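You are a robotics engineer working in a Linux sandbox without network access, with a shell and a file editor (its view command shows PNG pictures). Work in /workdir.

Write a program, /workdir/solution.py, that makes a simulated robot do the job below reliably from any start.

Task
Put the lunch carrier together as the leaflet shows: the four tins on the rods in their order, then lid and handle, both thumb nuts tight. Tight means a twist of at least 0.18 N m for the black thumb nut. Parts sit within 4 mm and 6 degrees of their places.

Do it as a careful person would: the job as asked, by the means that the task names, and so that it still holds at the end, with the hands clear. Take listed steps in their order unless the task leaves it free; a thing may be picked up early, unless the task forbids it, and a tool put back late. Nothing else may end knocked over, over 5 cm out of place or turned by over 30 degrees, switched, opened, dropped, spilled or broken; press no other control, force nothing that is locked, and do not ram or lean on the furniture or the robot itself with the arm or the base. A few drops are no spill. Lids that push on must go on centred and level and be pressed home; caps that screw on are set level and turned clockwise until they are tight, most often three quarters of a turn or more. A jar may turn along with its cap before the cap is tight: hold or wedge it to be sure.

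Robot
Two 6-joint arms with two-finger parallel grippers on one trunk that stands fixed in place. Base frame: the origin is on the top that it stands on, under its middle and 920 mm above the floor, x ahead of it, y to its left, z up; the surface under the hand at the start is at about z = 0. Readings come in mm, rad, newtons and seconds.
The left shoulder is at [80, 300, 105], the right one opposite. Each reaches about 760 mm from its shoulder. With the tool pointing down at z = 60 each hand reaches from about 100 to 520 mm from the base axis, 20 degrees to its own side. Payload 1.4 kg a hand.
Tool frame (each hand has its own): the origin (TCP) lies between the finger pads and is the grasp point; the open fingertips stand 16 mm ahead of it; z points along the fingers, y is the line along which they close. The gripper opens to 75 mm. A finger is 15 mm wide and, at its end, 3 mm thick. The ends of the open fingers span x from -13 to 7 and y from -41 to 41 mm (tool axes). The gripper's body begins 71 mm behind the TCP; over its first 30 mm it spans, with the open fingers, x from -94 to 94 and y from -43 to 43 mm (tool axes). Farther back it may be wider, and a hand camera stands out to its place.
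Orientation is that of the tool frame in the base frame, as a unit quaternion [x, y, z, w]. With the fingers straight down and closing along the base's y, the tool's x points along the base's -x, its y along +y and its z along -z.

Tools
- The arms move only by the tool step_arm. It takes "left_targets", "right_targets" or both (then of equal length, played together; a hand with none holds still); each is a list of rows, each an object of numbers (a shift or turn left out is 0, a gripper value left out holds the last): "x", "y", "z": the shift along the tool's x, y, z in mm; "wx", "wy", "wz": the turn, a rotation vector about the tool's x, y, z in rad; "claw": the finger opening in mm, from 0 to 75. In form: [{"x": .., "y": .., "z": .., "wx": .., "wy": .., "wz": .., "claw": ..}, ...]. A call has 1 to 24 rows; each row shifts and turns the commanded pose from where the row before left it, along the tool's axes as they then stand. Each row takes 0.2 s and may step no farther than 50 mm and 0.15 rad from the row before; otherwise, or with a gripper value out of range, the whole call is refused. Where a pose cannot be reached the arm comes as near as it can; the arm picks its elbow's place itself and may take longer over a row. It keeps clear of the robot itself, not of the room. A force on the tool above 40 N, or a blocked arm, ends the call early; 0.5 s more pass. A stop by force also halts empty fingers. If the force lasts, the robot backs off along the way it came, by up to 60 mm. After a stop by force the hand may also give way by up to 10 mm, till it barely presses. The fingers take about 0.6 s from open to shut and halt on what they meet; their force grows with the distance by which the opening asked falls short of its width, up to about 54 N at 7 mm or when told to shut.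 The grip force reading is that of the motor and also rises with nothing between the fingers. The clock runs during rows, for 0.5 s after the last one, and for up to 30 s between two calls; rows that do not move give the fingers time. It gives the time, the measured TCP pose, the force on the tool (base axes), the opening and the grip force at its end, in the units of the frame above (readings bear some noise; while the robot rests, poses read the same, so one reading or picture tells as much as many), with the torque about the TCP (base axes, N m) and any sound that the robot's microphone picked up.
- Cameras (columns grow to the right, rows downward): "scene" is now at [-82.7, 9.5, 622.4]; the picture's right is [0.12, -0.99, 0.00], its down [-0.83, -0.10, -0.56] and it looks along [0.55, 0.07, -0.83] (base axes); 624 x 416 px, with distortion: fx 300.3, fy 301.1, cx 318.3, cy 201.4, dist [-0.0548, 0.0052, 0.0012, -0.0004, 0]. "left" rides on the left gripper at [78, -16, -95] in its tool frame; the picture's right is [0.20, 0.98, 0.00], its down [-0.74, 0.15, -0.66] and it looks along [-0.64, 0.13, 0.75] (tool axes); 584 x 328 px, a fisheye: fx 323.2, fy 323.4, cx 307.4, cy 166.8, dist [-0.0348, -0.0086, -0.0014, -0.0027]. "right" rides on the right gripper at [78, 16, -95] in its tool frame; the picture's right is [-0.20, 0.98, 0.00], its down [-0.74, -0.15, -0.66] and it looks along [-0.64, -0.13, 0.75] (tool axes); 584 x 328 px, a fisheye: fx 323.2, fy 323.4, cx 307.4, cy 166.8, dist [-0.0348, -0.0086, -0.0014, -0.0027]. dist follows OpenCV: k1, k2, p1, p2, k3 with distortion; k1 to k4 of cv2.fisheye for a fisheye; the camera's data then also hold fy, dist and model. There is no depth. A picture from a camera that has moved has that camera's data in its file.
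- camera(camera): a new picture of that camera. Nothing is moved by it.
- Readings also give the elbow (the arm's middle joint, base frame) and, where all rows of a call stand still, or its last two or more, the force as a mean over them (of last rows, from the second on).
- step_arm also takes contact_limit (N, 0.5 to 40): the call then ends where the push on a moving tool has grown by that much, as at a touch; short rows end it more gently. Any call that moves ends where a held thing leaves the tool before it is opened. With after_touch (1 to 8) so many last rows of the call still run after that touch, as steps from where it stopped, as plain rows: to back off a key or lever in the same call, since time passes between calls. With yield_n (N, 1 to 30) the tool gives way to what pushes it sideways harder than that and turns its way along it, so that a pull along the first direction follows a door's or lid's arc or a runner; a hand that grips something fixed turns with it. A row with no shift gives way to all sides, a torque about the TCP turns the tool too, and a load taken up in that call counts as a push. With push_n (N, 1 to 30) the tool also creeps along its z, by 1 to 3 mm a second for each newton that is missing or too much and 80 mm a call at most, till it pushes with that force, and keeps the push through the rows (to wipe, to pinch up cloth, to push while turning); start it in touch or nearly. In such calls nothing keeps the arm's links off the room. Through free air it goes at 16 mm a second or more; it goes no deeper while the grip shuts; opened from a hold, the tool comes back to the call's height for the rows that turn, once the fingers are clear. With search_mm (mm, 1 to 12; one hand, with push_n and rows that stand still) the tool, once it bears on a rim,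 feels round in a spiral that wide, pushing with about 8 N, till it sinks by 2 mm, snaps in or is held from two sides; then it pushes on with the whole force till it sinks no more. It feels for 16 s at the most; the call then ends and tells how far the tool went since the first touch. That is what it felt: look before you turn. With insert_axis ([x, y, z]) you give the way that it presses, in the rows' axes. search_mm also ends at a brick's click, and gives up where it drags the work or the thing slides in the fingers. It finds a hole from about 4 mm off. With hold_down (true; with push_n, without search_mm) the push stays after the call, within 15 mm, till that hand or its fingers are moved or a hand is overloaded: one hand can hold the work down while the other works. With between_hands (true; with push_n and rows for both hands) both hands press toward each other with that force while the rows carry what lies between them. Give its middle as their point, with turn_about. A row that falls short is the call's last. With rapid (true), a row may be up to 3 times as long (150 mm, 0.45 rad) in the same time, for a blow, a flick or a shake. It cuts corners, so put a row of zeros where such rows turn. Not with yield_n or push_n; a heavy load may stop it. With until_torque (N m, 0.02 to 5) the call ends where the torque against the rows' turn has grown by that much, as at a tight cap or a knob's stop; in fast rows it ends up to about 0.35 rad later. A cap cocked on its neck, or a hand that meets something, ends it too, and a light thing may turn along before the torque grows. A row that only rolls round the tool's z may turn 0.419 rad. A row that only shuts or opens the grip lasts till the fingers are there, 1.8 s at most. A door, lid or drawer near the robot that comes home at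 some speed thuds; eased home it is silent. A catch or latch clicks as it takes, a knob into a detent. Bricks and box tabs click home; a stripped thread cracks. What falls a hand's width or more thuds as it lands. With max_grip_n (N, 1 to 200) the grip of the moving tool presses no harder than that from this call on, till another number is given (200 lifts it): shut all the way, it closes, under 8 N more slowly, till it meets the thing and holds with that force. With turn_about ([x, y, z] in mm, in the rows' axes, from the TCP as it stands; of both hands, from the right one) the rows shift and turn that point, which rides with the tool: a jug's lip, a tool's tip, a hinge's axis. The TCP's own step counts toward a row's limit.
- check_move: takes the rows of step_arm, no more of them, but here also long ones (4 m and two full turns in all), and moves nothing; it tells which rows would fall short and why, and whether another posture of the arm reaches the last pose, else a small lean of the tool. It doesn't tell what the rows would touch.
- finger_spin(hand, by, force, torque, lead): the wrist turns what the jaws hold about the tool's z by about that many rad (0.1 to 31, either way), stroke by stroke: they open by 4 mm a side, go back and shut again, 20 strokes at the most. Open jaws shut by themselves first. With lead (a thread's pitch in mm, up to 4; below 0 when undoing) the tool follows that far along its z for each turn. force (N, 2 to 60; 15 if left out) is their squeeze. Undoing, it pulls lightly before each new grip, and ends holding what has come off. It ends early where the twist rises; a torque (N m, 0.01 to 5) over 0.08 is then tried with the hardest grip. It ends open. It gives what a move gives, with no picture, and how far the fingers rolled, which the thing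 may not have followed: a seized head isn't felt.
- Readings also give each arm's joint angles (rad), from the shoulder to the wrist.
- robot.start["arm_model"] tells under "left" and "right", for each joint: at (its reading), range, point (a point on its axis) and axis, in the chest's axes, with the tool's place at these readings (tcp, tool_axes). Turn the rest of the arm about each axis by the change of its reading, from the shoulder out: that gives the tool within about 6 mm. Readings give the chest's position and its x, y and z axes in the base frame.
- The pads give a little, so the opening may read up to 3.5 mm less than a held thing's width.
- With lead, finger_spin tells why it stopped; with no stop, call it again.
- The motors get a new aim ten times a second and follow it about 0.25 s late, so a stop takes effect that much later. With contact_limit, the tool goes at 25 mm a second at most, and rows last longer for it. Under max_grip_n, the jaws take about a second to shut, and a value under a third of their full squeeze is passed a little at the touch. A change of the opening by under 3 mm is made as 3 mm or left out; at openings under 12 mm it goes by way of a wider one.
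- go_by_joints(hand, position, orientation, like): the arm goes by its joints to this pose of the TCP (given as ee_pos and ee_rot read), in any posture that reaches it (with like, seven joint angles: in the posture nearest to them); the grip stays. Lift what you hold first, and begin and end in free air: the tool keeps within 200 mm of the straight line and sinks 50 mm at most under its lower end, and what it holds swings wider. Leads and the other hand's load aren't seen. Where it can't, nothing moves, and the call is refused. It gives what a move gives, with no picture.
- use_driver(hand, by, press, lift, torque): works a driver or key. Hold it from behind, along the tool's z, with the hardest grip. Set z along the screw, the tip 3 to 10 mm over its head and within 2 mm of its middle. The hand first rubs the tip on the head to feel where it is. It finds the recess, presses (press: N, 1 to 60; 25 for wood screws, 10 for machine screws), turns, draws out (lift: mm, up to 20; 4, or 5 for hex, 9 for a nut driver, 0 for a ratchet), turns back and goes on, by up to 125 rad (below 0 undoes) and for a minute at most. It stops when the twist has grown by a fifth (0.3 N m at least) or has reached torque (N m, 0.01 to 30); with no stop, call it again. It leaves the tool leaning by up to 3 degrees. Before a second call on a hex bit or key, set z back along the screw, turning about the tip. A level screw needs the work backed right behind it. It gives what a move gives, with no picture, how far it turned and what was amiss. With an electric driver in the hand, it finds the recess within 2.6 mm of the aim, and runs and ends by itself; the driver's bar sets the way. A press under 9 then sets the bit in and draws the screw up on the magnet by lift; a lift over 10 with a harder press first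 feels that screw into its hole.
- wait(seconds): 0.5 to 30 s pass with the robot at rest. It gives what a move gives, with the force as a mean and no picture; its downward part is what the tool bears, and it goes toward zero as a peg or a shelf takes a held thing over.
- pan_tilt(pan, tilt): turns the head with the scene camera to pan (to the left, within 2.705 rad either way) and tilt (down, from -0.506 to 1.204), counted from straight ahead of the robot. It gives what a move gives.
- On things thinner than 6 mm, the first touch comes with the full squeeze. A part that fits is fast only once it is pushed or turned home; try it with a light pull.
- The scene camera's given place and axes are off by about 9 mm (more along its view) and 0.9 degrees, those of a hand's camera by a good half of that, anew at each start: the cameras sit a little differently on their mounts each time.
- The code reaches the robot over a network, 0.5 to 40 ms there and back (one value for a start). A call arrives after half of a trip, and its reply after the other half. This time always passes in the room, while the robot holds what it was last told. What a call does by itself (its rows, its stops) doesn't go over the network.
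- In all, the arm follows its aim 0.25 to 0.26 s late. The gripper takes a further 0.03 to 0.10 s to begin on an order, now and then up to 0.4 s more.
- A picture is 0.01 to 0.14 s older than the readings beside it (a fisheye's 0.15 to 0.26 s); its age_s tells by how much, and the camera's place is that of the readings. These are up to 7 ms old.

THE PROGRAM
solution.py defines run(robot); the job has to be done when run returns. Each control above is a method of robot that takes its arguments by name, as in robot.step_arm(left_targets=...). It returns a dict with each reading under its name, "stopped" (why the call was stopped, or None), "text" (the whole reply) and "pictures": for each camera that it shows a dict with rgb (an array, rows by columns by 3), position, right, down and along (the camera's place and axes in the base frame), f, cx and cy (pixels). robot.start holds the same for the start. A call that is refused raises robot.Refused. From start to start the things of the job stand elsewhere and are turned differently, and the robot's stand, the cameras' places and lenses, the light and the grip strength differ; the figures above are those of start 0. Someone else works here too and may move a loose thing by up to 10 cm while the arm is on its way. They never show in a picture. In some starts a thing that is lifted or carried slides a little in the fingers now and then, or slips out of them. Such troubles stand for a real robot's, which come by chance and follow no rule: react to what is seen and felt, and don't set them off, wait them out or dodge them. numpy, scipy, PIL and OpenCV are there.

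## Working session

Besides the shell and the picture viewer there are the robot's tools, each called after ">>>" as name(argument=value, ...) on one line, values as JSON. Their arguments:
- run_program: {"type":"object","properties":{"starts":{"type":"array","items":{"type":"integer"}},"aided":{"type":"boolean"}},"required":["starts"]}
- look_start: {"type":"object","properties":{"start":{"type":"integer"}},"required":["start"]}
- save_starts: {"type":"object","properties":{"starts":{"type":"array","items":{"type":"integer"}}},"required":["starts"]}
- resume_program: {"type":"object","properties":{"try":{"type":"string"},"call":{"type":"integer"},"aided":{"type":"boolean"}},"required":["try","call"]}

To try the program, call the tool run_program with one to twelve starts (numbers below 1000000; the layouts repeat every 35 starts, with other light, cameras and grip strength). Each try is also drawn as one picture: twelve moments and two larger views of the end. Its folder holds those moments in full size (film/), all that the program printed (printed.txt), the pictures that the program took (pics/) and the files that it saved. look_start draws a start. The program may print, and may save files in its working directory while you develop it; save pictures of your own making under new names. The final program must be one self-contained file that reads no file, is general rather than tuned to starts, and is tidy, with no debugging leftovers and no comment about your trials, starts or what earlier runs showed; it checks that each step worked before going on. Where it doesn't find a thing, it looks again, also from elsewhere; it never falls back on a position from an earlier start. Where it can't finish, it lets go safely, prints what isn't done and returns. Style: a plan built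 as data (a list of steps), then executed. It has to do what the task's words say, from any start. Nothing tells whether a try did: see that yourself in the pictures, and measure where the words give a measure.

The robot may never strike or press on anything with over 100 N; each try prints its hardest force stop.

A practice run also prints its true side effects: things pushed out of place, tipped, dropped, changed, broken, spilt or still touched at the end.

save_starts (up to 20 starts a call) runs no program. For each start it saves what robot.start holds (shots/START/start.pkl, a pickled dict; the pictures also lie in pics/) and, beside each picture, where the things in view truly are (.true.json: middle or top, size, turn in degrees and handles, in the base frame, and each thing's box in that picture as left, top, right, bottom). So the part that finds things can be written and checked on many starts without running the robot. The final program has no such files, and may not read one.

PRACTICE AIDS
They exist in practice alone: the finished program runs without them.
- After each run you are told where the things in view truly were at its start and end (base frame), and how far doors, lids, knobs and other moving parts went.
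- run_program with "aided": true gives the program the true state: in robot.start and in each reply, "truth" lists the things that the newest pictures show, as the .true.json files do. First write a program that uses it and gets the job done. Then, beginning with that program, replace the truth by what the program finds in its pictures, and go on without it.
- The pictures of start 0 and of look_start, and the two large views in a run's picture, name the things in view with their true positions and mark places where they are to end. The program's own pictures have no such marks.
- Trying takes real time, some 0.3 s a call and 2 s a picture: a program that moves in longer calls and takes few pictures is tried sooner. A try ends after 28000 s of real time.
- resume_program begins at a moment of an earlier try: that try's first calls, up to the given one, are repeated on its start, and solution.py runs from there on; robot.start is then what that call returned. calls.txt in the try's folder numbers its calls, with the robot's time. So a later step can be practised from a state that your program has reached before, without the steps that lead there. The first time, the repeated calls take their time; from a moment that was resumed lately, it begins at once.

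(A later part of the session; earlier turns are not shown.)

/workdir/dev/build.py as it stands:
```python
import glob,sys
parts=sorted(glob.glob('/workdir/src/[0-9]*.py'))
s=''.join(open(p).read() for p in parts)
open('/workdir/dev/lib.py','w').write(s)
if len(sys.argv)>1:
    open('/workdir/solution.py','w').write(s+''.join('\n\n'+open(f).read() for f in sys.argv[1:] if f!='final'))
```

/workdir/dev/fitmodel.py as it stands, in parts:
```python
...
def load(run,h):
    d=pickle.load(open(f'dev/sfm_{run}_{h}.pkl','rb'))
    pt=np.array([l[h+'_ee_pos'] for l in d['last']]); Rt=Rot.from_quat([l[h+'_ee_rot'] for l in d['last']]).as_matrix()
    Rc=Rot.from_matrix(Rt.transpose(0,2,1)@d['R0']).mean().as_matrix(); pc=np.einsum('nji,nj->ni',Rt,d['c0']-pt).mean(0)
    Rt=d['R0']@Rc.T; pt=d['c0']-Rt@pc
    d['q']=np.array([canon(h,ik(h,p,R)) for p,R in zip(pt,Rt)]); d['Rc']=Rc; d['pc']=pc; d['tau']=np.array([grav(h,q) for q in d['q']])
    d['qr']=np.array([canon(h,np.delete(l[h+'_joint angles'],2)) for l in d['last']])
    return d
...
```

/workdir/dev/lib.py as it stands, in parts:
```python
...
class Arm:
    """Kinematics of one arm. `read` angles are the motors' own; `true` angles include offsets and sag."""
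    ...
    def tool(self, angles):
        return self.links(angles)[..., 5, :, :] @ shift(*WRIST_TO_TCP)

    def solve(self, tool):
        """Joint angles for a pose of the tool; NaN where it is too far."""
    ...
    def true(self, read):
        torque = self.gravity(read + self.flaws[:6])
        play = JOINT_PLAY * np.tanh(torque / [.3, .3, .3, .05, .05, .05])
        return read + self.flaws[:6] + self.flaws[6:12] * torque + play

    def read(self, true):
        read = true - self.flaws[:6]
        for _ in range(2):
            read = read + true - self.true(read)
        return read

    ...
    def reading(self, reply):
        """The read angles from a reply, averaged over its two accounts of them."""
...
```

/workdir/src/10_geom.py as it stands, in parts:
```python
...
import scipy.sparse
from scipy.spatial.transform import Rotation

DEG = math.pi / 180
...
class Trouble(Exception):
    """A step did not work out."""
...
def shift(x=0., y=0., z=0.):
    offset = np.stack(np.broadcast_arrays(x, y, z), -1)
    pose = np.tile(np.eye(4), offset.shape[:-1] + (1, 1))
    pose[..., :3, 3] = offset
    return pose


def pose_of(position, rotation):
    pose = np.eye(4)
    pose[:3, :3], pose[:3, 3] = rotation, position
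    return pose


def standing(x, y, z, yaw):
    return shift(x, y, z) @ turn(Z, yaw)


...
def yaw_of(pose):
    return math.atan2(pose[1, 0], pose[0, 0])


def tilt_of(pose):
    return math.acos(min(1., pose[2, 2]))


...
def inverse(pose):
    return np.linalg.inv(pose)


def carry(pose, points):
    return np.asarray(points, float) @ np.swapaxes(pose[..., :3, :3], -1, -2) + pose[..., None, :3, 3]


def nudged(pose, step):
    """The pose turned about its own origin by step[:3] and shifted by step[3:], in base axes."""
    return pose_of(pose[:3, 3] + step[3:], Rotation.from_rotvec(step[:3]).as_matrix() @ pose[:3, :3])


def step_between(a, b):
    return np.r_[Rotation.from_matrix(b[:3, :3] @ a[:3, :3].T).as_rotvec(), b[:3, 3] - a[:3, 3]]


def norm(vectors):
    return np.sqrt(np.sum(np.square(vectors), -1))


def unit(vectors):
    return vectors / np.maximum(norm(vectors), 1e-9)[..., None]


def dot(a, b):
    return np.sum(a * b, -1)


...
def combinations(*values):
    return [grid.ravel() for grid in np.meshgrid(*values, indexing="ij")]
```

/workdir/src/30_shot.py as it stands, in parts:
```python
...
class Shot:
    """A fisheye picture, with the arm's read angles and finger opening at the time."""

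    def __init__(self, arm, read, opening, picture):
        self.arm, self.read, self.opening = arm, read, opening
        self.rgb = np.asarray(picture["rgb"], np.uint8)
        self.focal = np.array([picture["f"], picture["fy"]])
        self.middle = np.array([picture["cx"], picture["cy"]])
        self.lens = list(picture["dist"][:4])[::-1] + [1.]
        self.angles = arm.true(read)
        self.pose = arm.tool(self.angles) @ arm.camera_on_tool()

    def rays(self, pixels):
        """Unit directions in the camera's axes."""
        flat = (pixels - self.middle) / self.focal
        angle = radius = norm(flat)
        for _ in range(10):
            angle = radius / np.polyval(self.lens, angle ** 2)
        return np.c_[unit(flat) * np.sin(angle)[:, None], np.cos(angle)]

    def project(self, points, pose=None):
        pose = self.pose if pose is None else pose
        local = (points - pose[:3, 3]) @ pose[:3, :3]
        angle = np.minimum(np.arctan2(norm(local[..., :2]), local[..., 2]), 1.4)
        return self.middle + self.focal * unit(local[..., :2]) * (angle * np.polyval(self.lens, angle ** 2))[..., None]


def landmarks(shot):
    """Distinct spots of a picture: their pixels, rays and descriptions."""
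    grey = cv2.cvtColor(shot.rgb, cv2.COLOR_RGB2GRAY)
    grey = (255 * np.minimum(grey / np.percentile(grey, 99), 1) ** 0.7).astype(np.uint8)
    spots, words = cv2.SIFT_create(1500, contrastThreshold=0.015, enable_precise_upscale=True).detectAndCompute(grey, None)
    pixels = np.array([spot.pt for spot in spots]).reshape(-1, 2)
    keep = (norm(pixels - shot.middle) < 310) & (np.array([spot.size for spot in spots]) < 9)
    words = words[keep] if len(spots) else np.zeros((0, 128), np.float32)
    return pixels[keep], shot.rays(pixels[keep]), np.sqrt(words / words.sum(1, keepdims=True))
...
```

View /workdir/dev/m1.png

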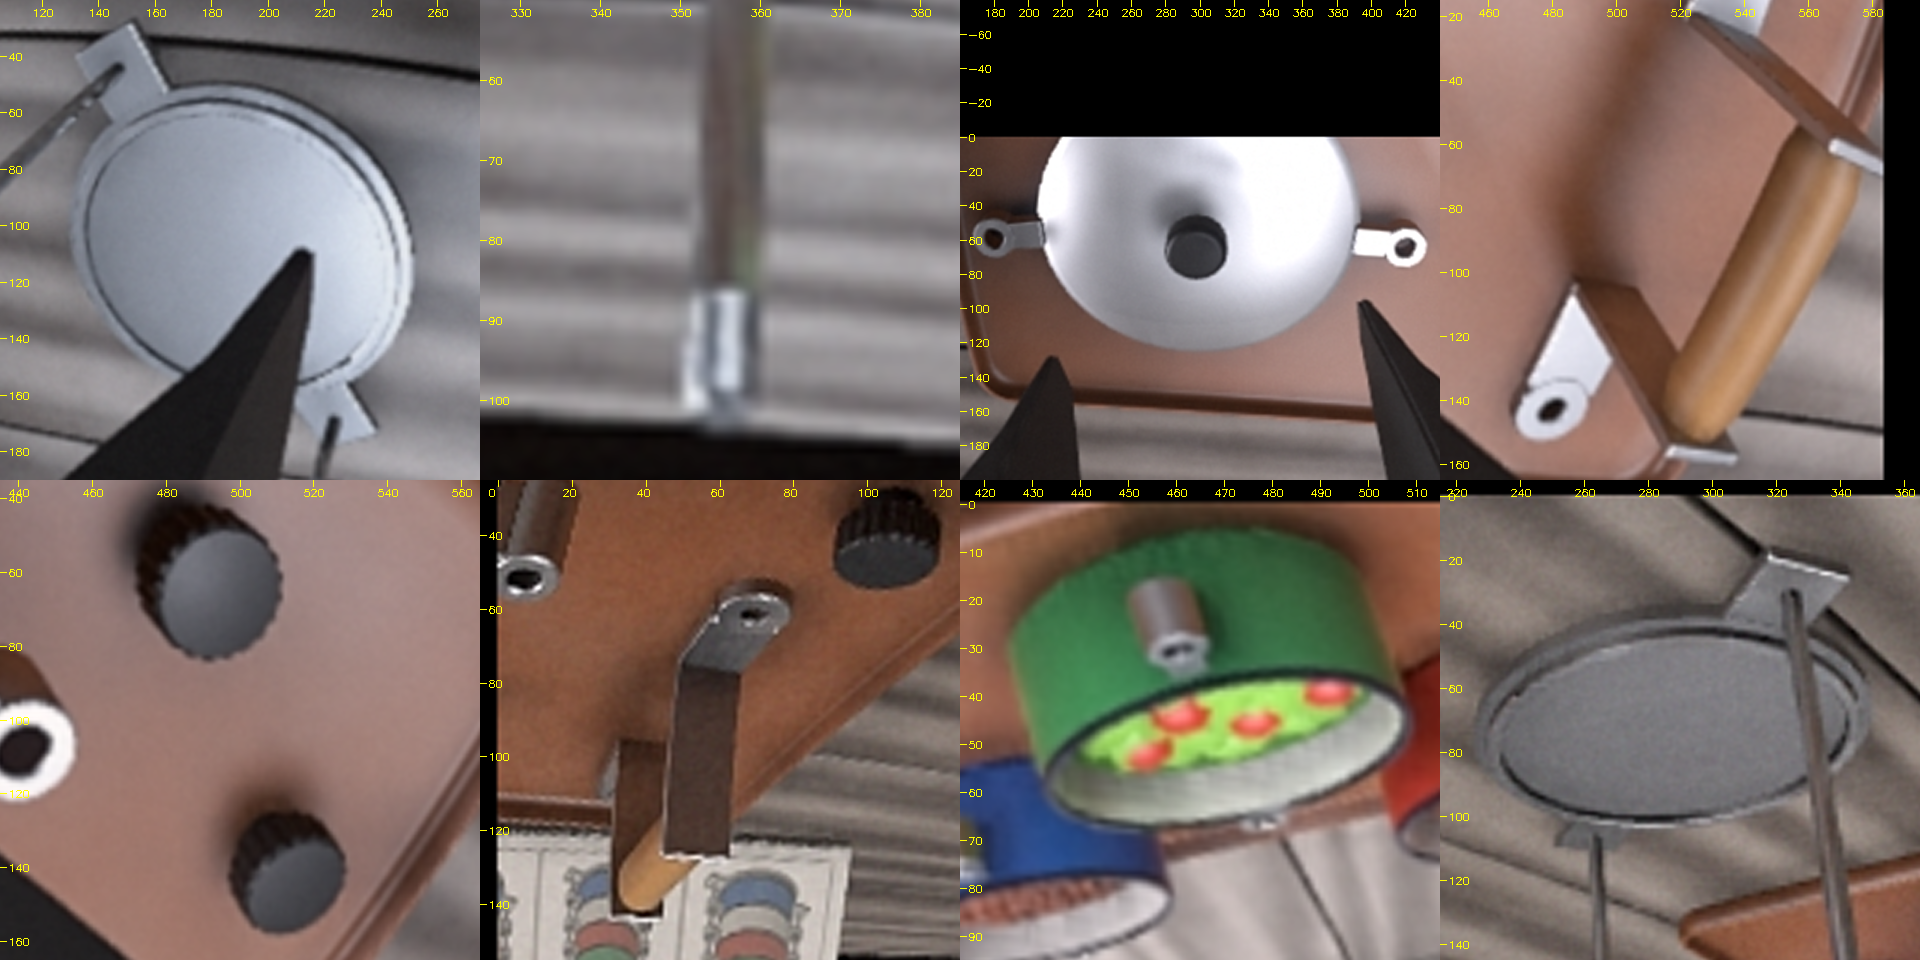

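```bash
cd /workdir; sed -i 's/^from scipy.spatial.transform import Rotation/from scipy.spatial import ConvexHull\nfrom scipy.spatial.transform import Rotation/' src/10_geom.py
cat > src/40_shapes.py <<'E'


# ---------------------------------------------------------------- shapes: edges to look for, solids that hide and block

class Solid:
    """The convex hull of some points."""

    def __init__(self, points):
        self.points = np.array(points, float)
        self.planes = np.unique(ConvexHull(self.points).equations.round(4), axis=0)
        self.low, self.high = self.points.min(0), self.points.max(0)

    def distance(self, points, within):
        """From each point to the solid; exact to a few mm up to `within`."""
        distance = norm(np.maximum(np.maximum(self.low - points, points - self.high), 0))
        near = distance < within
        by_planes = (points[near] @ self.planes[:, :3].T + self.planes[:, 3]).max(-1)
        distance[near] = np.where(distance[near] > 0, np.maximum(distance[near], by_planes), by_planes)
        return distance

    def hides(self, eye, points, grown):
        outside = self.planes[:, :3] @ eye + self.planes[:, 3] - grown
        rate = (points - eye) @ self.planes[:, :3].T
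        crossing = -outside / np.where(np.abs(rate) < 1e-9, 1e-9, rate)
        return np.where(rate <= -1e-9, crossing, 0).max(1) < np.where(rate > -1e-9, crossing, 1).min(1, initial=1)


def drum(radius, bottom, top, x=0., top_radius=None):
    angles = np.linspace(0, 2 * math.pi, 24 if radius > 20 else 10, endpoint=False)
    return Solid([(x + r * math.cos(a), r * math.sin(a), z) for a in angles
                  for r, z in ((radius, bottom), (top_radius or radius, top))])


def block(xs, ys, zs):
    return Solid(np.transpose(combinations(xs, ys, zs)))


def edge_points(points, tangents, thickness):
    """Rows of (point, tangent, signed offset): an edge itself, or the two outlines of a tube around it."""
    return np.vstack([np.c_[points, tangents, np.full(len(points), offset)] for offset in {thickness, -thickness}])


def ring(radius, z, x=0., tube=0., spacing=None):
    count = round(2 * math.pi * radius / (spacing or (4 if radius > 20 else 2)))
    angles = np.arange(count) * 2 * math.pi / count
    cos, sin, zero = np.cos(angles), np.sin(angles), np.zeros(count)
    return edge_points(np.c_[x + radius * cos, radius * sin, zero + z], np.c_[-sin, cos, zero], tube)


def line(start, end, tube=0., spacing=2.5):
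    start, end = np.array(start, float), np.array(end, float)
    count = math.ceil(norm(end - start) / spacing)
    points = start + ((np.arange(count) + 0.5) / count)[:, None] * (end - start)
    return edge_points(points, np.tile(unit(end - start), (count, 1)), tube)


def upright(radius, bottom, top, x=0., spacing=2.5):
    return line((x, 0, bottom), (x, 0, top), radius, spacing)


def path(*corners, spacing=2.5):
    return np.vstack([line(a, b, spacing=spacing) for a, b in zip(corners, corners[1:])])


def on_both_sides(*edges):
    edges = np.vstack(edges)
    return np.vstack([edges, edges * [-1, -1, 1, -1, -1, 1, 1]])


@dataclass
class Shape:
    """Origin under the middle, x towards an eyelet."""
    body: np.ndarray
    ends: np.ndarray
    solids: list
    height: float
    eyelet_bottom: float = 0.

    def __post_init__(self):
        self.edges = np.vstack([self.body, self.ends])
E
cat > dev/models.py <<'E'
from lib import *
ROD_X=80.
def tin(R=60.,Rb=59.8,zb=50.7,tb=1.3,z0=3.,so=9.,si=4.5,s0=14.,s1=44.,bw=6.,X=80.):
    return Shape(np.vstack([ring(Rb,zb,tube=tb),ring(R,z0),upright(R,z0+3,48)]),
      on_both_sides(ring(so,s1,X),ring(si,s1,X),ring(so,s0,X),ring(si,s0,X),upright(so,s0+1,s1-1,X)),
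      [drum(R,z0,zb-1)]+[drum(so,s0,s1,x) for x in (X,-X)],52,s0)
def frame(R=66.,h=3.,tw=13.,tl=93.,rr=2.6,rt=3.,zt=210.,top=220.,X=80.,Ri=59.,zi=5.,ti=1.):
    return Shape(np.vstack([ring(R,h),ring(Ri,zi,tube=ti)]),
      on_both_sides(path((67,tw,h),(tl,tw,h),(tl,-tw,h),(67,-tw,h)),upright(rr,8,zt-2,X,4),upright(rt,zt+1,top,X,1.5)),
      [drum(R,0,h),block((-tl,tl),(-tw,tw),(0,h))]+[drum(rr,h,222,x) for x in (X,-X)],222)
def lid(R=62.,z=5.,kr=10.,k0=17.,k1=31.,so=9.,si=4.5,s0=2.,s1=8.,bw=6.,bz=7.,X=80.):
    return Shape(np.vstack([ring(R,z),ring(kr,k1),ring(kr,k0),upright(kr,k0+1,k1-1)]),
      on_both_sides(ring(so,s1,X),ring(si,s1,X),ring(so,s0,X),line((63,bw,bz),(72,bw,bz)),line((63,-bw,bz),(72,-bw,bz))),
      [drum(R,z-1,16,top_radius=20),drum(kr,16,k1)]+[drum(so,s0,s1,x) for x in (X,-X)],31,s0)
def handle(gr=8.,gz=54.,sx=46.,sw=11.,top=63.,fz=3.,so=12.,si=4.5,s1=3.,X=80.):
    return Shape(np.vstack([line((-36,0,gz),(36,0,gz),gr)]),
      on_both_sides(ring(so,s1,X),ring(si,s1,X),path((74,sw,fz),(sx,sw,fz),(sx,sw,top),(sx,-sw,top),(sx,-sw,fz),(74,-sw,fz))),
      [block((-sx,sx),(-gr*.7,gr*.7),(gz-gr*.7,gz+gr*.7))]+[block((g*(sx-1),g*(sx+1)),(-sw,sw),(0,top)) for g in (1,-1)],63,0)
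def nut(R=13.2,h=18.,R0=13.2,z0=0.):
    return Shape(np.vstack([ring(R,h),ring(R0,z0)]),upright(R,1,h-1,spacing=1.5),[drum(R,0,h)],18)
def tray(a=165.,b=180.,z=13.,t=1.5):
    return Shape(on_both_sides(line((a,-b+20,z),(a,b-20,z),t,8),line((-a+20,b,z),(a-20,b,z),t,8)),np.zeros((0,7)),[block((-a,a),(-b,b),(0,4))],14)
def kind(n): return 'tray' if 'tray' in n else n.split()[-1]
E
cat > src/50_fit.py <<'E'


# ---------------------------------------------------------------- fitting shapes to the edges in pictures

@dataclass(eq=False)
class Thing:
    name: str
    shape: Shape
    pose: np.ndarray
    support: tuple = (0., 0.)     # the share of its body's and of its ends' edges that the last fit found
    spread: np.ndarray = None     # how sure the last fit was: rad and mm


FINGER = [Solid([(x, y, z) for z, xs, thick in layers for x in xs for y in (0, thick)]) for layers in (
    ((16, (-6, 6), 3), (0, (-20, 7), 8), (-25, (-40, 8), 22)),
    ((-25, (-40, 8), 22), (-55, (-93, 10), 46), (-70, (-93, 10), 46)))]
PALM = [block((-95, 11), (-50, 50), (-88, -55)), block((-74, -14), (-30, 30), (-200, -88))]
CAMERA_SPREAD = np.r_[[0.12 * DEG] * 3, [0.8] * 3]


def hand_solids(tool, opening):
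    """(pose, solid) for the two fingers and the palm."""
    fingers = [tool @ np.diag([1., side, 1, 1]) @ shift(y=opening / 2) for side in (1, -1)]
    return [(pose, solid) for pose in fingers for solid in FINGER] + [(tool, solid) for solid in PALM]


def seen_edges(shot, thing, things):
    """The thing's edge points in the shot, unhidden: (their indices, places, pixels, normals in the picture)."""
    eye, edges = shot.pose[:3, 3], thing.shape.edges
    points, tangents = carry(thing.pose, edges[:, :3]), edges[:, 3:6] @ thing.pose[:3, :3].T
    across = np.cross(tangents, unit(points - eye))
    points = points + edges[:, 6:] * (unit(across) + edges[:, 6:] * np.cross(unit(across), tangents)
                                      / dot(points - eye, np.cross(tangents, unit(across)))[:, None])
    pixels = shot.project(points)
    index = np.flatnonzero((pixels > 4).all(1) & (pixels < np.array(shot.rgb.shape[1::-1]) - 5).all(1)
                           & (norm(across) > 0.2))
    screens = [(pose, solid, 2.) for pose, solid in shot.hands]
    screens += [(other.pose, solid, -0.4) for other in things for solid in other.shape.solids]
    for pose, solid, grown in screens:
        local = carry(inverse(pose), np.vstack([eye, points[index]]))
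        index = index[~solid.hides(local[0], local[1:], grown)]
    along = unit(shot.project(points[index] + 0.1 * tangents[index]) - pixels[index])
    return index, points[index], pixels[index], along[:, ::-1] * [1, -1]


def sampled(image, pixels):
    pixels = pixels.astype(np.float32)
    return cv2.remap(image, pixels[..., 0], pixels[..., 1], cv2.INTER_LINEAR, borderMode=cv2.BORDER_REPLICATE)


def edge_candidates(shot, pixels, normals, reach):
    """The best few edges along each normal: their offsets in pixels and their strengths from 0 to 1."""
    offsets = np.arange(-reach, reach + 0.1, 0.5)
    tangents = normals[:, None, ::-1] * [1, -1]
    spots = pixels[:, None] + offsets[:, None] * normals[:, None]
    by_x, by_y = [sum(sampled(image, spots + side * tangents) for side in (-1.3, 0, 1.3)) / 3 for image in shot.gradients()]
    across = norm(by_x * normals[:, None, :1] + by_y * normals[:, None, 1:])
    aligned = across ** 2 / (norm(by_x) ** 2 + norm(by_y) ** 2 + 1e-9)
    before, here, after = across[:, :-2], across[:, 1:-1], across[:, 2:]
    strength = (here > before) * (here >= after) * here ** 2 / (here ** 2 + 0.035 ** 2) * aligned[:, 1:-1] ** 3
    offset = offsets[1:-1] + 0.25 * (after - before) / np.maximum(2 * here - before - after, 1e-9)
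    best = np.argsort(-strength, 1)[:, :3 + int(reach // 4)]
    strength = np.take_along_axis(strength, best, 1)
    return np.where(strength > 0, np.take_along_axis(offset, best, 1), 0), strength


def fit(shots, loose, things, reaches=(8, 4, 3), camera_spread=CAMERA_SPREAD):
    """Move the things in `loose` (thing: spread of its pose) till their edges lie on those in the shots.

    Each camera may shift a little too. `things` are all that can hide an edge."""
    movers = list(loose) + shots
    start = [mover.pose for mover in movers]
    spread = np.concatenate(list(loose.values()) + [camera_spread] * len(shots))
    for reach in reaches:
        slopes, offsets, strengths, owners = [], [], [], []
        for s, shot in enumerate(shots, len(loose)):
            for t, thing in enumerate(loose):
                index, points, pixels, normals = seen_edges(shot, thing, things)
                if not len(index):
                    continue
                by_shift = dot(shot.project(points + 0.1 * np.eye(3)[:, None]) - pixels, normals).T / 0.1
                slope = np.zeros((len(index), len(movers), 6))
                for k, sign in ((t, 1), (s, -1)):
                    slope[:, k] = sign * np.c_[np.cross(points - movers[k].pose[:3, 3], by_shift), by_shift]
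                offset, strength = edge_candidates(shot, pixels, normals, reach)
                slopes.append(slope.reshape(len(index), -1))
                offsets.append(offset)
                strengths.append(strength)
                owners.append(2 * t + (index >= len(thing.shape.body)))
        if not slopes:
            raise Trouble("nothing of the %s is in view" % movers[0].name)
        slopes, offsets, strengths, owners = map(np.concatenate, (slopes, offsets, strengths, owners))
        moved = np.concatenate([step_between(a, mover.pose) for a, mover in zip(start, movers)])
        step = np.zeros(len(spread))
        for blur in np.geomspace(reach / 2.5, max(0.6, reach / 10), 12):
            likely = strengths * np.exp(-0.5 * ((offsets - (slopes @ step)[:, None]) / blur) ** 2)
            likely /= likely.sum(1, keepdims=True) + 0.15
            trust = 0.3 / (blur ** 2 + 0.3)
            normal = trust * (slopes.T * likely.sum(1)) @ slopes + np.diag(spread ** -2.)
            step = np.linalg.solve(normal, trust * slopes.T @ dot(likely, offsets) - moved / spread ** 2)
        for mover, own in zip(movers, step.reshape(-1, 6)):
            mover.pose = nudged(mover.pose, own)
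    found = (strengths * (np.abs(offsets - (slopes @ step)[:, None]) < 1)).max(1)
    share = np.bincount(owners, found, 2 * len(loose)) / (np.bincount(owners, minlength=2 * len(loose)) + 5)
    for thing, own, unsure in zip(loose, share.reshape(-1, 2), np.sqrt(np.diag(np.linalg.inv(normal))).reshape(-1, 6)):
        thing.support, thing.spread = tuple(own), unsure
E
python3 - <<'E'
import re
p='/workdir/src/30_shot.py'; s=open(p).read()
s=s.replace('''def __init__(self, arm, read, opening, picture):
        self.arm, self.read, self.opening = arm, read, opening''','''def __init__(self, arm, read, hands, picture):
        self.arm, self.read, self.hands = arm, read, hands''').replace("with the arm's read angles and finger opening at the time","with the arm's read angles and the solids of both hands at the time")
s=s.replace('''    def project(self, points, pose=None):
        pose = self.pose if pose is None else pose
        local = (points - pose[:3, 3]) @ pose[:3, :3]''','''    def project(self, points):
        local = (points - self.pose[:3, 3]) @ self.pose[:3, :3]''')
s=s.replace('''angle ** 2))[..., None]

''','''angle ** 2))[..., None]

    def gradients(self):
        """The change of colour per pixel to the right and downward, relative to the brightness around."""
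        if self.kept_gradients is None:
            colour = cv2.GaussianBlur(self.rgb.astype(np.float32), (0, 0), 0.6)
            level = cv2.GaussianBlur(colour.mean(2), (0, 0), 6)[..., None] + 50
            self.kept_gradients = [cv2.Scharr(colour, -1, *way) / 32 / level for way in ((1, 0), (0, 1))]
        return self.kept_gradients

''',1)
s=s.replace("        self.angles = arm.true(read)\n","        self.kept_gradients = None\n        self.angles = arm.true(read)\n",1)
open(p,'w').write(s)
E
cat > dev/dv.py <<'E'
from lib import *
import lib, pickle, time, sys, json, glob
np.set_printoptions(precision=2,suppress=True,linewidth=200)
def mkshot(arms,l):
    a=arms[l['cam']]; hands=[]
    for b in arms.values(): hands+=hand_solids(b.tool(b.true(b.reading(l['last']))),l['last'][b.name+'_opening'])
    s=Shot(a,a.reading(l['last']),hands,l['pictures'][a.name]); s.log=l; return s
def getarms(run):
    arms={'left':Arm('left'),'right':Arm('right')}
    for a,f in zip(arms.values(),pickle.load(open(f'dev/flaws_{run}.pkl','rb'))): a.flaws=f
    return arms
def tpose(t): return standing(*t['centre'][:2],t['foot_top_z'][0],t['yaw']*DEG)
def overlay(shot,show,things,S=2.,box=None,size=None):
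    im=shot.rgb[:,:,::-1]
    if box is None: M=np.array([[S,0,(S-1)/2],[0,S,(S-1)/2]]); size=(int(584*S),int(328*S))
    else: S=size/(2*box[2]); M=np.array([[S,0,-S*(box[0]-box[2])],[0,S,-S*(box[1]-box[2])]]); size=(size,size)
    im=cv2.warpAffine(np.ascontiguousarray(im),M,size,flags=cv2.INTER_CUBIC)
    for t in show:
        i,P,uv,n=seen_edges(shot,t,things)
        for u in uv@M[:,:2].T+M[:,2]: cv2.circle(im,tuple(np.round(u*16).astype(int)),16,(0,255,255),-1,cv2.LINE_AA,4)
    return im
def zoom(shot,t,things,size=400,show=None):
    uv=shot.project(carry(t.pose,t.shape.edges[:,:3])); uv=np.clip(uv,0,[584,328]); c=(uv.min(0)+uv.max(0))/2
    return overlay(shot,show or [t],things,box=(*c,max(10,np.ptp(uv,axis=0).max()/2+6)),size=size)
def sheet(ims,cols,out='dev/m1.png'):
    ims=list(ims)
    while len(ims)%cols: ims.append(np.zeros_like(ims[0]))
    cv2.imwrite(out,np.vstack([np.hstack(ims[i:i+cols]) for i in range(0,len(ims),cols)]))
def ps(T): return '(%.1f %.1f %.1f yaw %.2f tilt %.2f)'%(*T[:3,3],yaw_of(T)/DEG,tilt_of(T)/DEG)
E
cat > dev/t3.py <<'E'
from dv import *
import models
for run in ('005_start3','005_start5','005_start42'):
    L=pickle.load(open(f'runs/{run}/log.pkl','rb')); arms=getarms(run)
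    shots=[mkshot(arms,l) for l in L if l['tag'] in('cal',) and l['cam']!='scene'][::2]
    T={}
    for l in L:
        for t in l.get('truth',[]):
            if t['name']!='leaflet': T[t['name'],round(t['centre'][0]/20) if 'nut' in t['name'] else 0]=t
    things=[Thing(t['name'],getattr(models,models.kind(t['name']))(),tpose(t)) for t in T.values()]
    t0=time.time(); fit(shots,{t:np.r_[1e-5,1e-5,.03,5,5,3] for t in things},things); print(time.time()-t0)
    for t,u in zip(things,T.values()): print(f'{t.name:20s}',step_between(tpose(u),t.pose)[2:]/[DEG,1,1,1],np.array(t.support),t.spread[2:]/[DEG,1,1,1])
    if run=='005_start3':
        ims=[]
        for t in things:
            if 'tray' in t.name: continue
            sc=[len(seen_edges(s,t,things)[0])/norm(s.pose[:3,3]-t.pose[:3,3]) for s in shots]
            ims+=[zoom(shots[i],t,things,380) for i in np.argsort(sc)[::-1][[0,3]]]
        sheet(ims,5)
E
python3 dev/build.py; python3 dev/t3.py
```

```text
Traceback (most recent call last):
  File "/workdir/dev/t3.py", line 10, in <module>
    things=[Thing(t['name'],getattr(models,models.kind(t['name']))(),tpose(t)) for t in T.values()]
                            ~~~~~~~^^^^^^^^^^^^^^^^^^^^^^^^^^^^^^^
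AttributeError: module 'models' has no attribute 'gun'
```

```bash
cd /workdir; sed -i "s/if t\['name'\]!='leaflet':/if models.kind(t['name']) in ('tin','frame','lid','handle','nut','tray'):/" dev/t3.py; python3 - <<'E'
import pickle
for run in ('005_start3','005_start5','005_start42'):
    L=pickle.load(open(f'runs/{run}/log.pkl','rb')); print({t['name']:(t['centre'],t['size']) for l in L for t in l.get('truth',[]) if t['name'].split()[-1] not in ('tin','frame','lid','handle','nut','tray')})
E
python3 dev/t3.py
```

```text
{'red tape gun': ([294.0, -851.0, 29.0], [307.0, 125.0, 58.0]), 'leaflet': ([736.0, -169.0, 133.0], [420.0, 193.0, 265.0]), 'clay jar': ([700.0, 757.0, 108.0], [176.0, 167.0, 215.0])}
{'red tape gun': ([294.0, -851.0, 29.0], [307.0, 125.0, 58.0]), 'leaflet': ([780.0, -171.0, 133.0], [420.0, 193.0, 265.0]), 'clay jar': ([700.0, 757.0, 108.0], [176.0, 167.0, 215.0])}
7.0552873611450195
lunch carrier frame  [-0.41  5.   -3.16 -4.41] [0.61 0.63] [0.07 0.18 0.17 0.18]
blue bean tin        [ 0.36  8.78 -3.33 -8.24] [0.54 0.22] [0.11 0.23 0.2  0.21]
white rice tin       [-0.21  0.66 -4.43 -3.85] [0.68 0.27] [0.09 0.19 0.18 0.19]
red stew tin         [ 1.09  4.7  -1.28 -5.1 ] [0.47 0.24] [0.14 0.24 0.24 0.24]
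green salad tin      [-0.25  6.48 -2.21 -5.97] [0.57 0.22] [0.1  0.19 0.18 0.19]
lunch carrier lid    [ 0.6   0.79 -6.34 -3.02] [0.65 0.4 ] [0.09 0.21 0.19 0.21]
carrying handle      [-0.82  4.41 -5.26 -4.56] [0.37 0.44] [0.09 0.23 0.2  0.2 ]
black thumb nut      [ 0.    2.54 -3.91  1.06] [0.32 0.67] [1.72 0.23 0.24 0.29]
black thumb nut      [ 0.02  1.25 -3.15 -5.37] [0.52 0.64] [1.72 0.22 0.22 0.25]
carrier parts tray   [-0.86  1.89 -4.65 -6.7 ] [0.61 0.  ] [0.04 0.2  0.18 0.19]
food tin tray        [-0.48  6.56 -2.27 -7.08] [0.6 0. ] [0.06 0.25 0.19 0.21]
6.411868095397949
lunch carrier frame  [-1.58  7.49 -5.91 -0.75] [0.54 0.41] [0.12 0.2  0.2  0.22]
blue bean tin        [ 1.21  5.76  0.23 -3.58] [0.26 0.13] [0.15 0.28 0.24 0.26]
white rice tin       [-1.46 -3.53 -6.   -1.3 ] [0.67 0.21] [0.11 0.2  0.21 0.21]
red stew tin         [3.21 0.61 0.17 1.  ] [0.21 0.18] [0.11 0.24 0.24 0.27]
green salad tin      [ 0.42  0.49 -1.39 -1.04] [0.22 0.13] [0.1  0.21 0.21 0.23]
lunch carrier lid    [-2.75 -2.07 -1.78  1.  ] [0.14 0.18] [0.11 0.24 0.22 0.25]
carrying handle      [ 0.8  -3.41 -1.75 -3.05] [0.33 0.2 ] [0.11 0.24 0.21 0.22]
black thumb nut      [-0.    1.2  -6.53  2.53] [0.25 0.43] [1.72 0.25 0.29 0.31]
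black thumb nut      [-0.    0.5  -4.41 -3.01] [0.4  0.53] [1.72 0.24 0.26 0.32]
carrier parts tray   [-1.63 -1.36 -6.23 -3.42] [0.47 0.  ] [0.05 0.22 0.21 0.21]
food tin tray        [-0.15  2.66 -5.27 -0.67] [0.25 0.  ] [0.07 0.26 0.23 0.24]
7.331667900085449
lunch carrier frame  [-0.74 -2.61 -4.86 -1.44] [0.58 0.6 ] [0.07 0.21 0.18 0.21]
blue bean tin        [-0.03  2.82 -3.78 -3.99] [0.69 0.25] [0.09 0.23 0.21 0.22]
white rice tin       [-0.88 -7.45 -2.26 -1.  ] [0.65 0.28] [0.1  0.2  0.22 0.22]
red stew tin         [-0.76  0.92 -1.3  -1.12] [0.67 0.3 ] [0.11 0.23 0.23 0.23]
green salad tin      [-0.16  0.5  -3.   -2.95] [0.63 0.26] [0.07 0.19 0.18 0.2 ]
lunch carrier lid    [-0.34 -5.85 -5.92 -0.8 ] [0.47 0.27] [0.11 0.24 0.22 0.24]
carrying handle      [ 0.49  1.14 -4.02 -4.11] [0.39 0.36] [0.11 0.24 0.22 0.22]
black thumb nut      [ 0.   -5.35 -3.54 -3.17] [0.45 0.6 ] [1.72 0.29 0.32 0.32]
black thumb nut      [ 0.   -6.48 -3.52 -1.69] [0.51 0.56] [1.72 0.26 0.29 0.35]
carrier parts tray   [ 0.2  -6.66 -4.8  -4.43] [0.49 0.  ] [0.06 0.23 0.21 0.22]
food tin tray        [-1.05 -0.21 -2.55 -3.07] [0.58 0.  ] [0.05 0.25 0.19 0.21]Traceback (most recent call last):
  File "<stdin>", line 3, in <module>
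KeyError: 'size'
```

View /workdir/dev/m1.png

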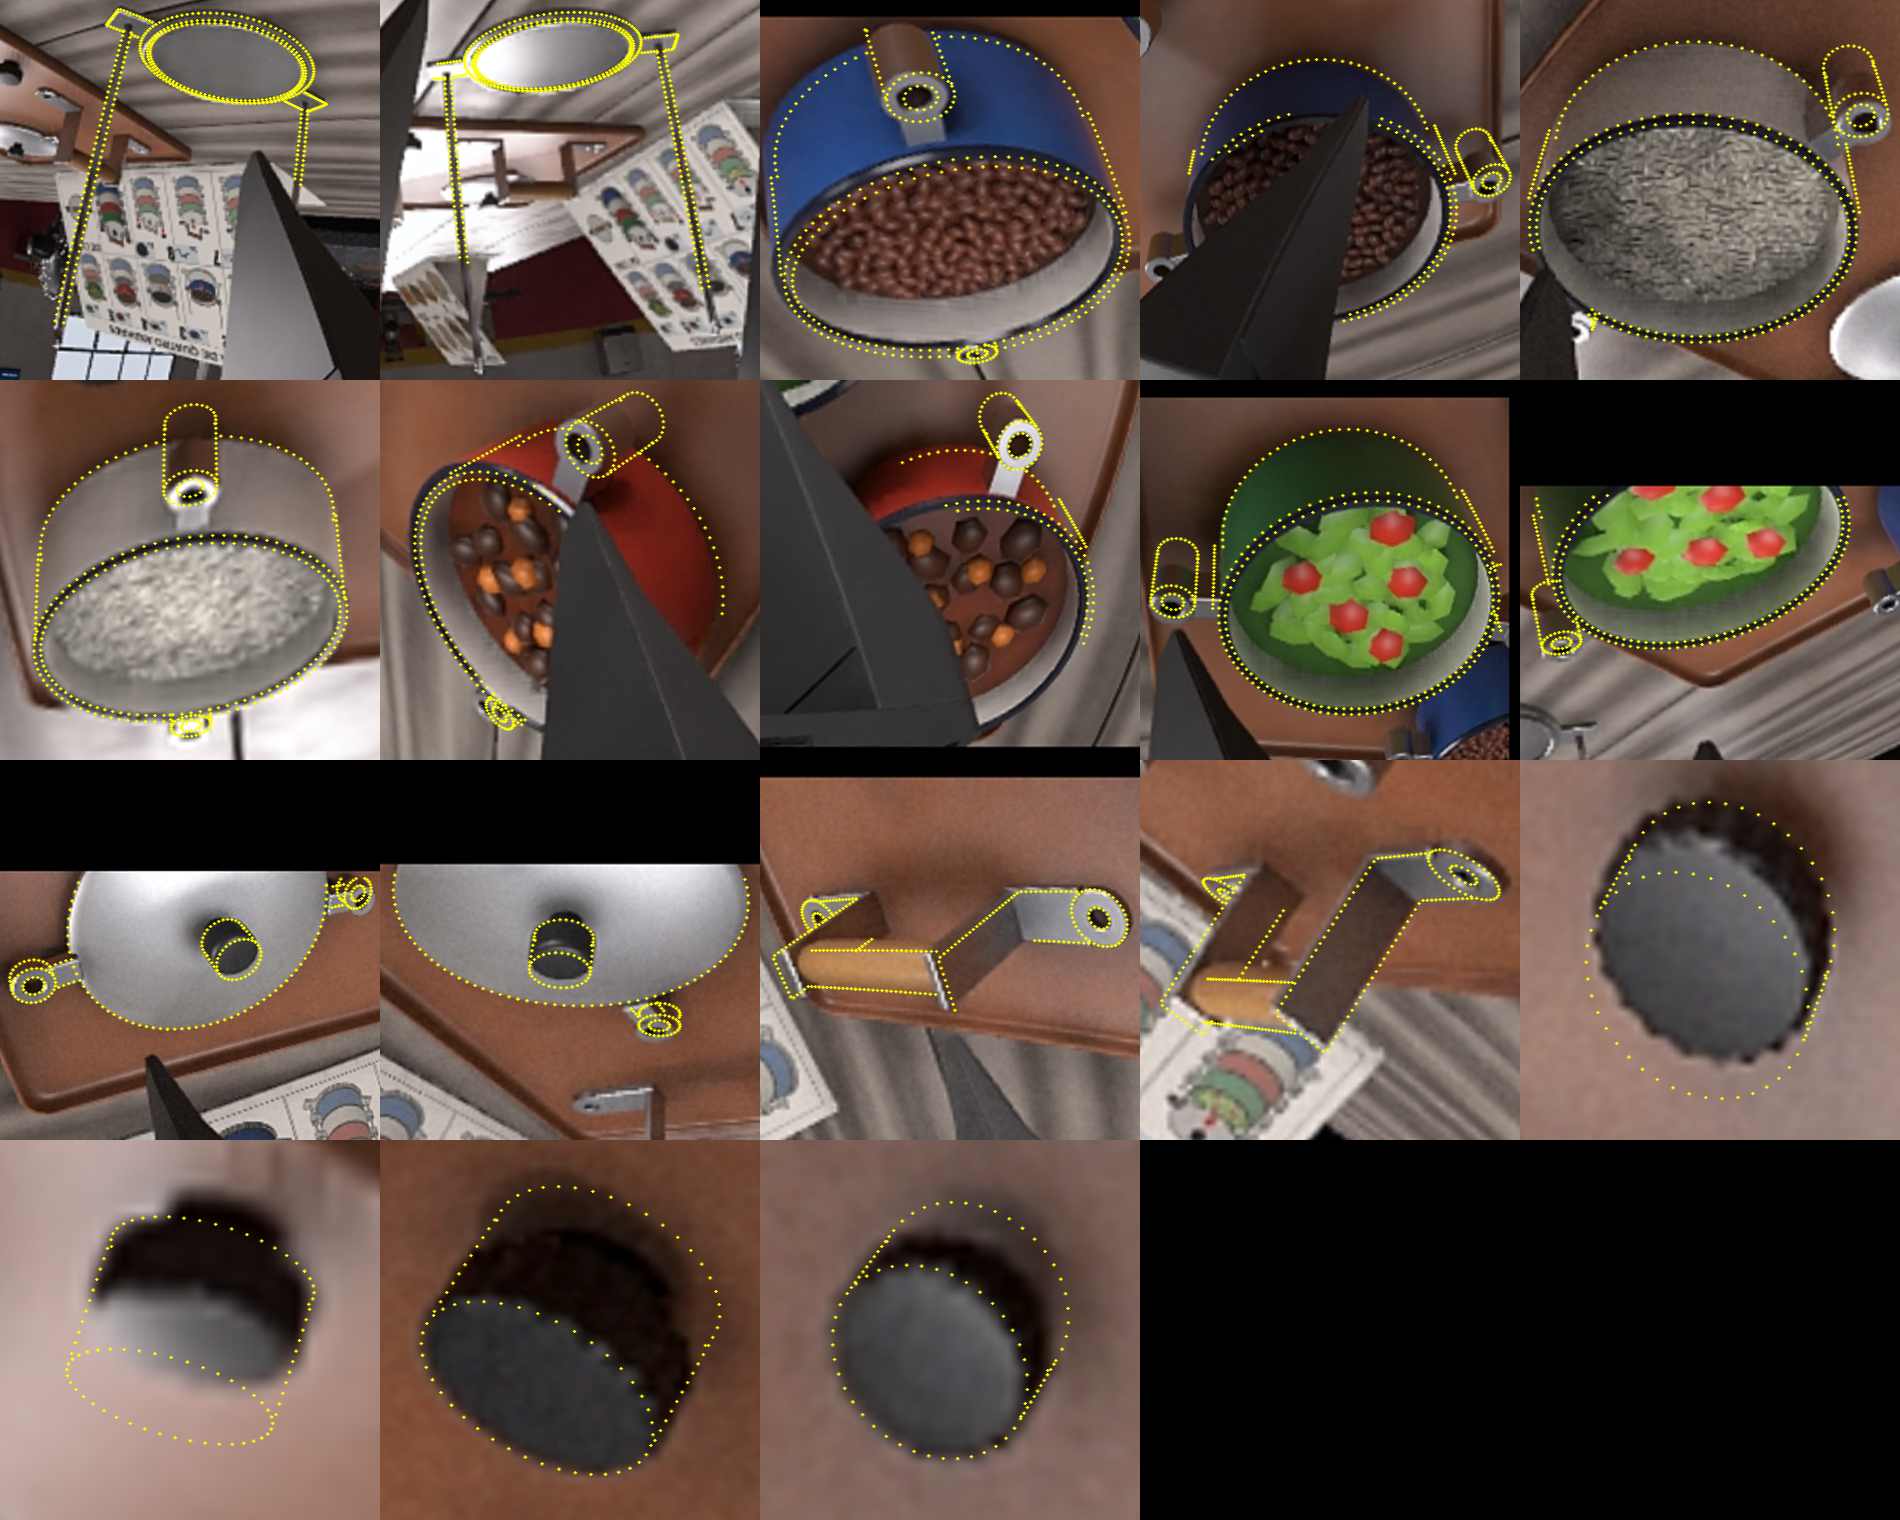

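```bash
cd /workdir; python3 - <<'E'
p='/workdir/src/50_fit.py'; s=open(p).read()
s=s.replace("reaches=(8, 4, 3), camera_spread=CAMERA_SPREAD):","reaches=(8, 4, 3), camera_trust=None):")
s=s.replace("Each camera may shift a little too.","Each camera may shift too, as far as camera_trust (the inverse covariance of all their poses) allows.\n   ")
s=s.replace('''    spread = np.concatenate(list(loose.values()) + [camera_spread] * len(shots))
''','''    prior = np.diag(np.concatenate(list(loose.values()) + [CAMERA_SPREAD] * len(shots)) ** -2.)
    if camera_trust is not None:
        prior[6 * len(loose):, 6 * len(loose):] = camera_trust
''')
s=s.replace("np.zeros(len(spread))","np.zeros(len(prior))").replace("np.diag(spread ** -2.)","prior").replace("moved / spread ** 2","prior @ moved")
open(p,'w').write(s)
p='/workdir/dev/models.py'; s=open(p).read()
s=s.replace('''def nut(R=13.2,h=18.,R0=13.2,z0=0.):
    return Shape(np.vstack([ring(R,h),ring(R0,z0)]),upright(R,1,h-1,spacing=1.5),[drum(R,0,h)],18)''','''def nut(R=13.2,h=18.,R0=9.,z0=6.,zb=0.):
    return Shape(np.vstack([ring(R,h),ring(R,z0),ring(R0,zb)]),np.vstack([upright(R,z0+1,h-1,spacing=1.5),upright(R0,1,z0-1,spacing=1.5)]),[drum(R,z0,h),drum(R0,0,z0)],18)''')
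open(p,'w').write(s)
E
cat > dev/t4.py <<'E'
# true camera poses: the SfM shape, laid onto the things at their true places
from dv import *
import models
out={}
for run in ('005_start3','005_start5','005_start42'):
  L=pickle.load(open(f'runs/{run}/log.pkl','rb')); arms=getarms(run)
  for h in ('left','right'):
    d=pickle.load(open(f'dev/sfm_{run}_{h}.pkl','rb')); E=[l for l in L if l['cam']==h and l['tag'] in('cal','rep')]
    keep=[i for i,l in enumerate(E) if l['tag']=='cal' and d['cnt'][i]>80]
    shots=[mkshot(arms,E[i]) for i in keep]
    T={}
    for l in E:
        for t in l.get('truth',[]):
            if models.kind(t['name']) in ('tin','frame','lid'): T[t['name']]=t
    things=[Thing(t['name'],getattr(models,models.kind(t['name']))(),tpose(t)) for t in T.values()]
    A=d['cs'][keep]; B=np.array([s.pose[:3,3] for s in shots]); G=Rotation.from_matrix(np.array([s.pose[:3,:3] for s in shots])@d['Rs'][keep].transpose(0,2,1)).mean().as_matrix()
    a=(A-A.mean(0))@G.T; sc=(a*(B-B.mean(0))).sum()/(a*a).sum(); C=B.mean(0)+sc*a
    for s,c,R in zip(shots,C,d['Rs'][keep]): s.pose=pose_of(c,G@R)
    n=len(shots); M=np.zeros((n,6,7)); 
    for i in range(n):
        v=C[i]-C.mean(0); M[i,:3,:3]=np.eye(3)*.02; M[i,3:,:3]=np.cross(np.eye(3),v).T*.02; M[i,3:,3:6]=np.eye(3)*8; M[i,3:,6]=v*.02
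    M=M.reshape(-1,7); cov=M@M.T+np.diag(np.tile([.0004]*3+[.25]*3,n)**2)
    p0=[s.pose for s in shots]
    for _ in range(2): fit(shots,{t:np.r_[1e-5,1e-5,.005,.3,.3,.2] for t in things},things,reaches=(14,10,6,4,3),camera_trust=np.linalg.inv(cov))
    x=np.linalg.lstsq(M,np.concatenate([step_between(a,s.pose) for a,s in zip(p0,shots)]),rcond=None)[0]
    print(run,h,n,'rot',x[:3]*.02/DEG,'shift',x[3:6]*8,'scale%',x[6]*2,[round(t.support[0],2) for t in things])
    out[run,h]=(np.array([s.read for s in shots]),np.array([s.pose for s in shots]))
pickle.dump(out,open('dev/truecams.pkl','wb'))
E
python3 dev/build.py; python3 dev/t4.py
```

```text
005_start3 left 39 rot [ 0.41 -0.86  0.57] shift [-10.11   1.68   4.69] scale% 0.7291971752319503 [np.float64(0.67), np.float64(0.71), np.float64(0.66), np.float64(0.63), np.float64(0.66), np.float64(0.57)]
005_start3 right 38 rot [ 0.26 -0.55  0.64] shift [-1.61  1.93  2.2 ] scale% 0.6772108817368394 [np.float64(0.62), np.float64(0.66), np.float64(0.7), np.float64(0.0), np.float64(0.72), np.float64(0.7)]
005_start5 left 39 rot [ 0.58 -0.67  1.73] shift [-19.96   9.16   2.33] scale% 0.37802339337043067 [np.float64(0.61), np.float64(0.66), np.float64(0.57), np.float64(0.62), np.float64(0.59), np.float64(0.55)]
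005_start5 right 38 rot [ 0.39 -0.71  1.82] shift [ 2.84  6.82 -1.72] scale% 0.5846346341465463 [np.float64(0.66), np.float64(0.65), np.float64(0.67), np.float64(0.54), np.float64(0.66), np.float64(0.69)]
005_start42 left 38 rot [ 0.2  -0.7   0.71] shift [-2.02  2.49  0.51] scale% 0.6896141354758993 [np.float64(0.63), np.float64(0.71), np.float64(0.59), np.float64(0.72), np.float64(0.66), np.float64(0.52)]
005_start42 right 38 rot [-0.12 -0.3   0.79] shift [11.55  2.87  0.04] scale% 0.2857657850694162 [np.float64(0.47), np.float64(0.53), np.float64(0.72), np.float64(0.0), np.float64(0.59), np.float64(0.49)]
```

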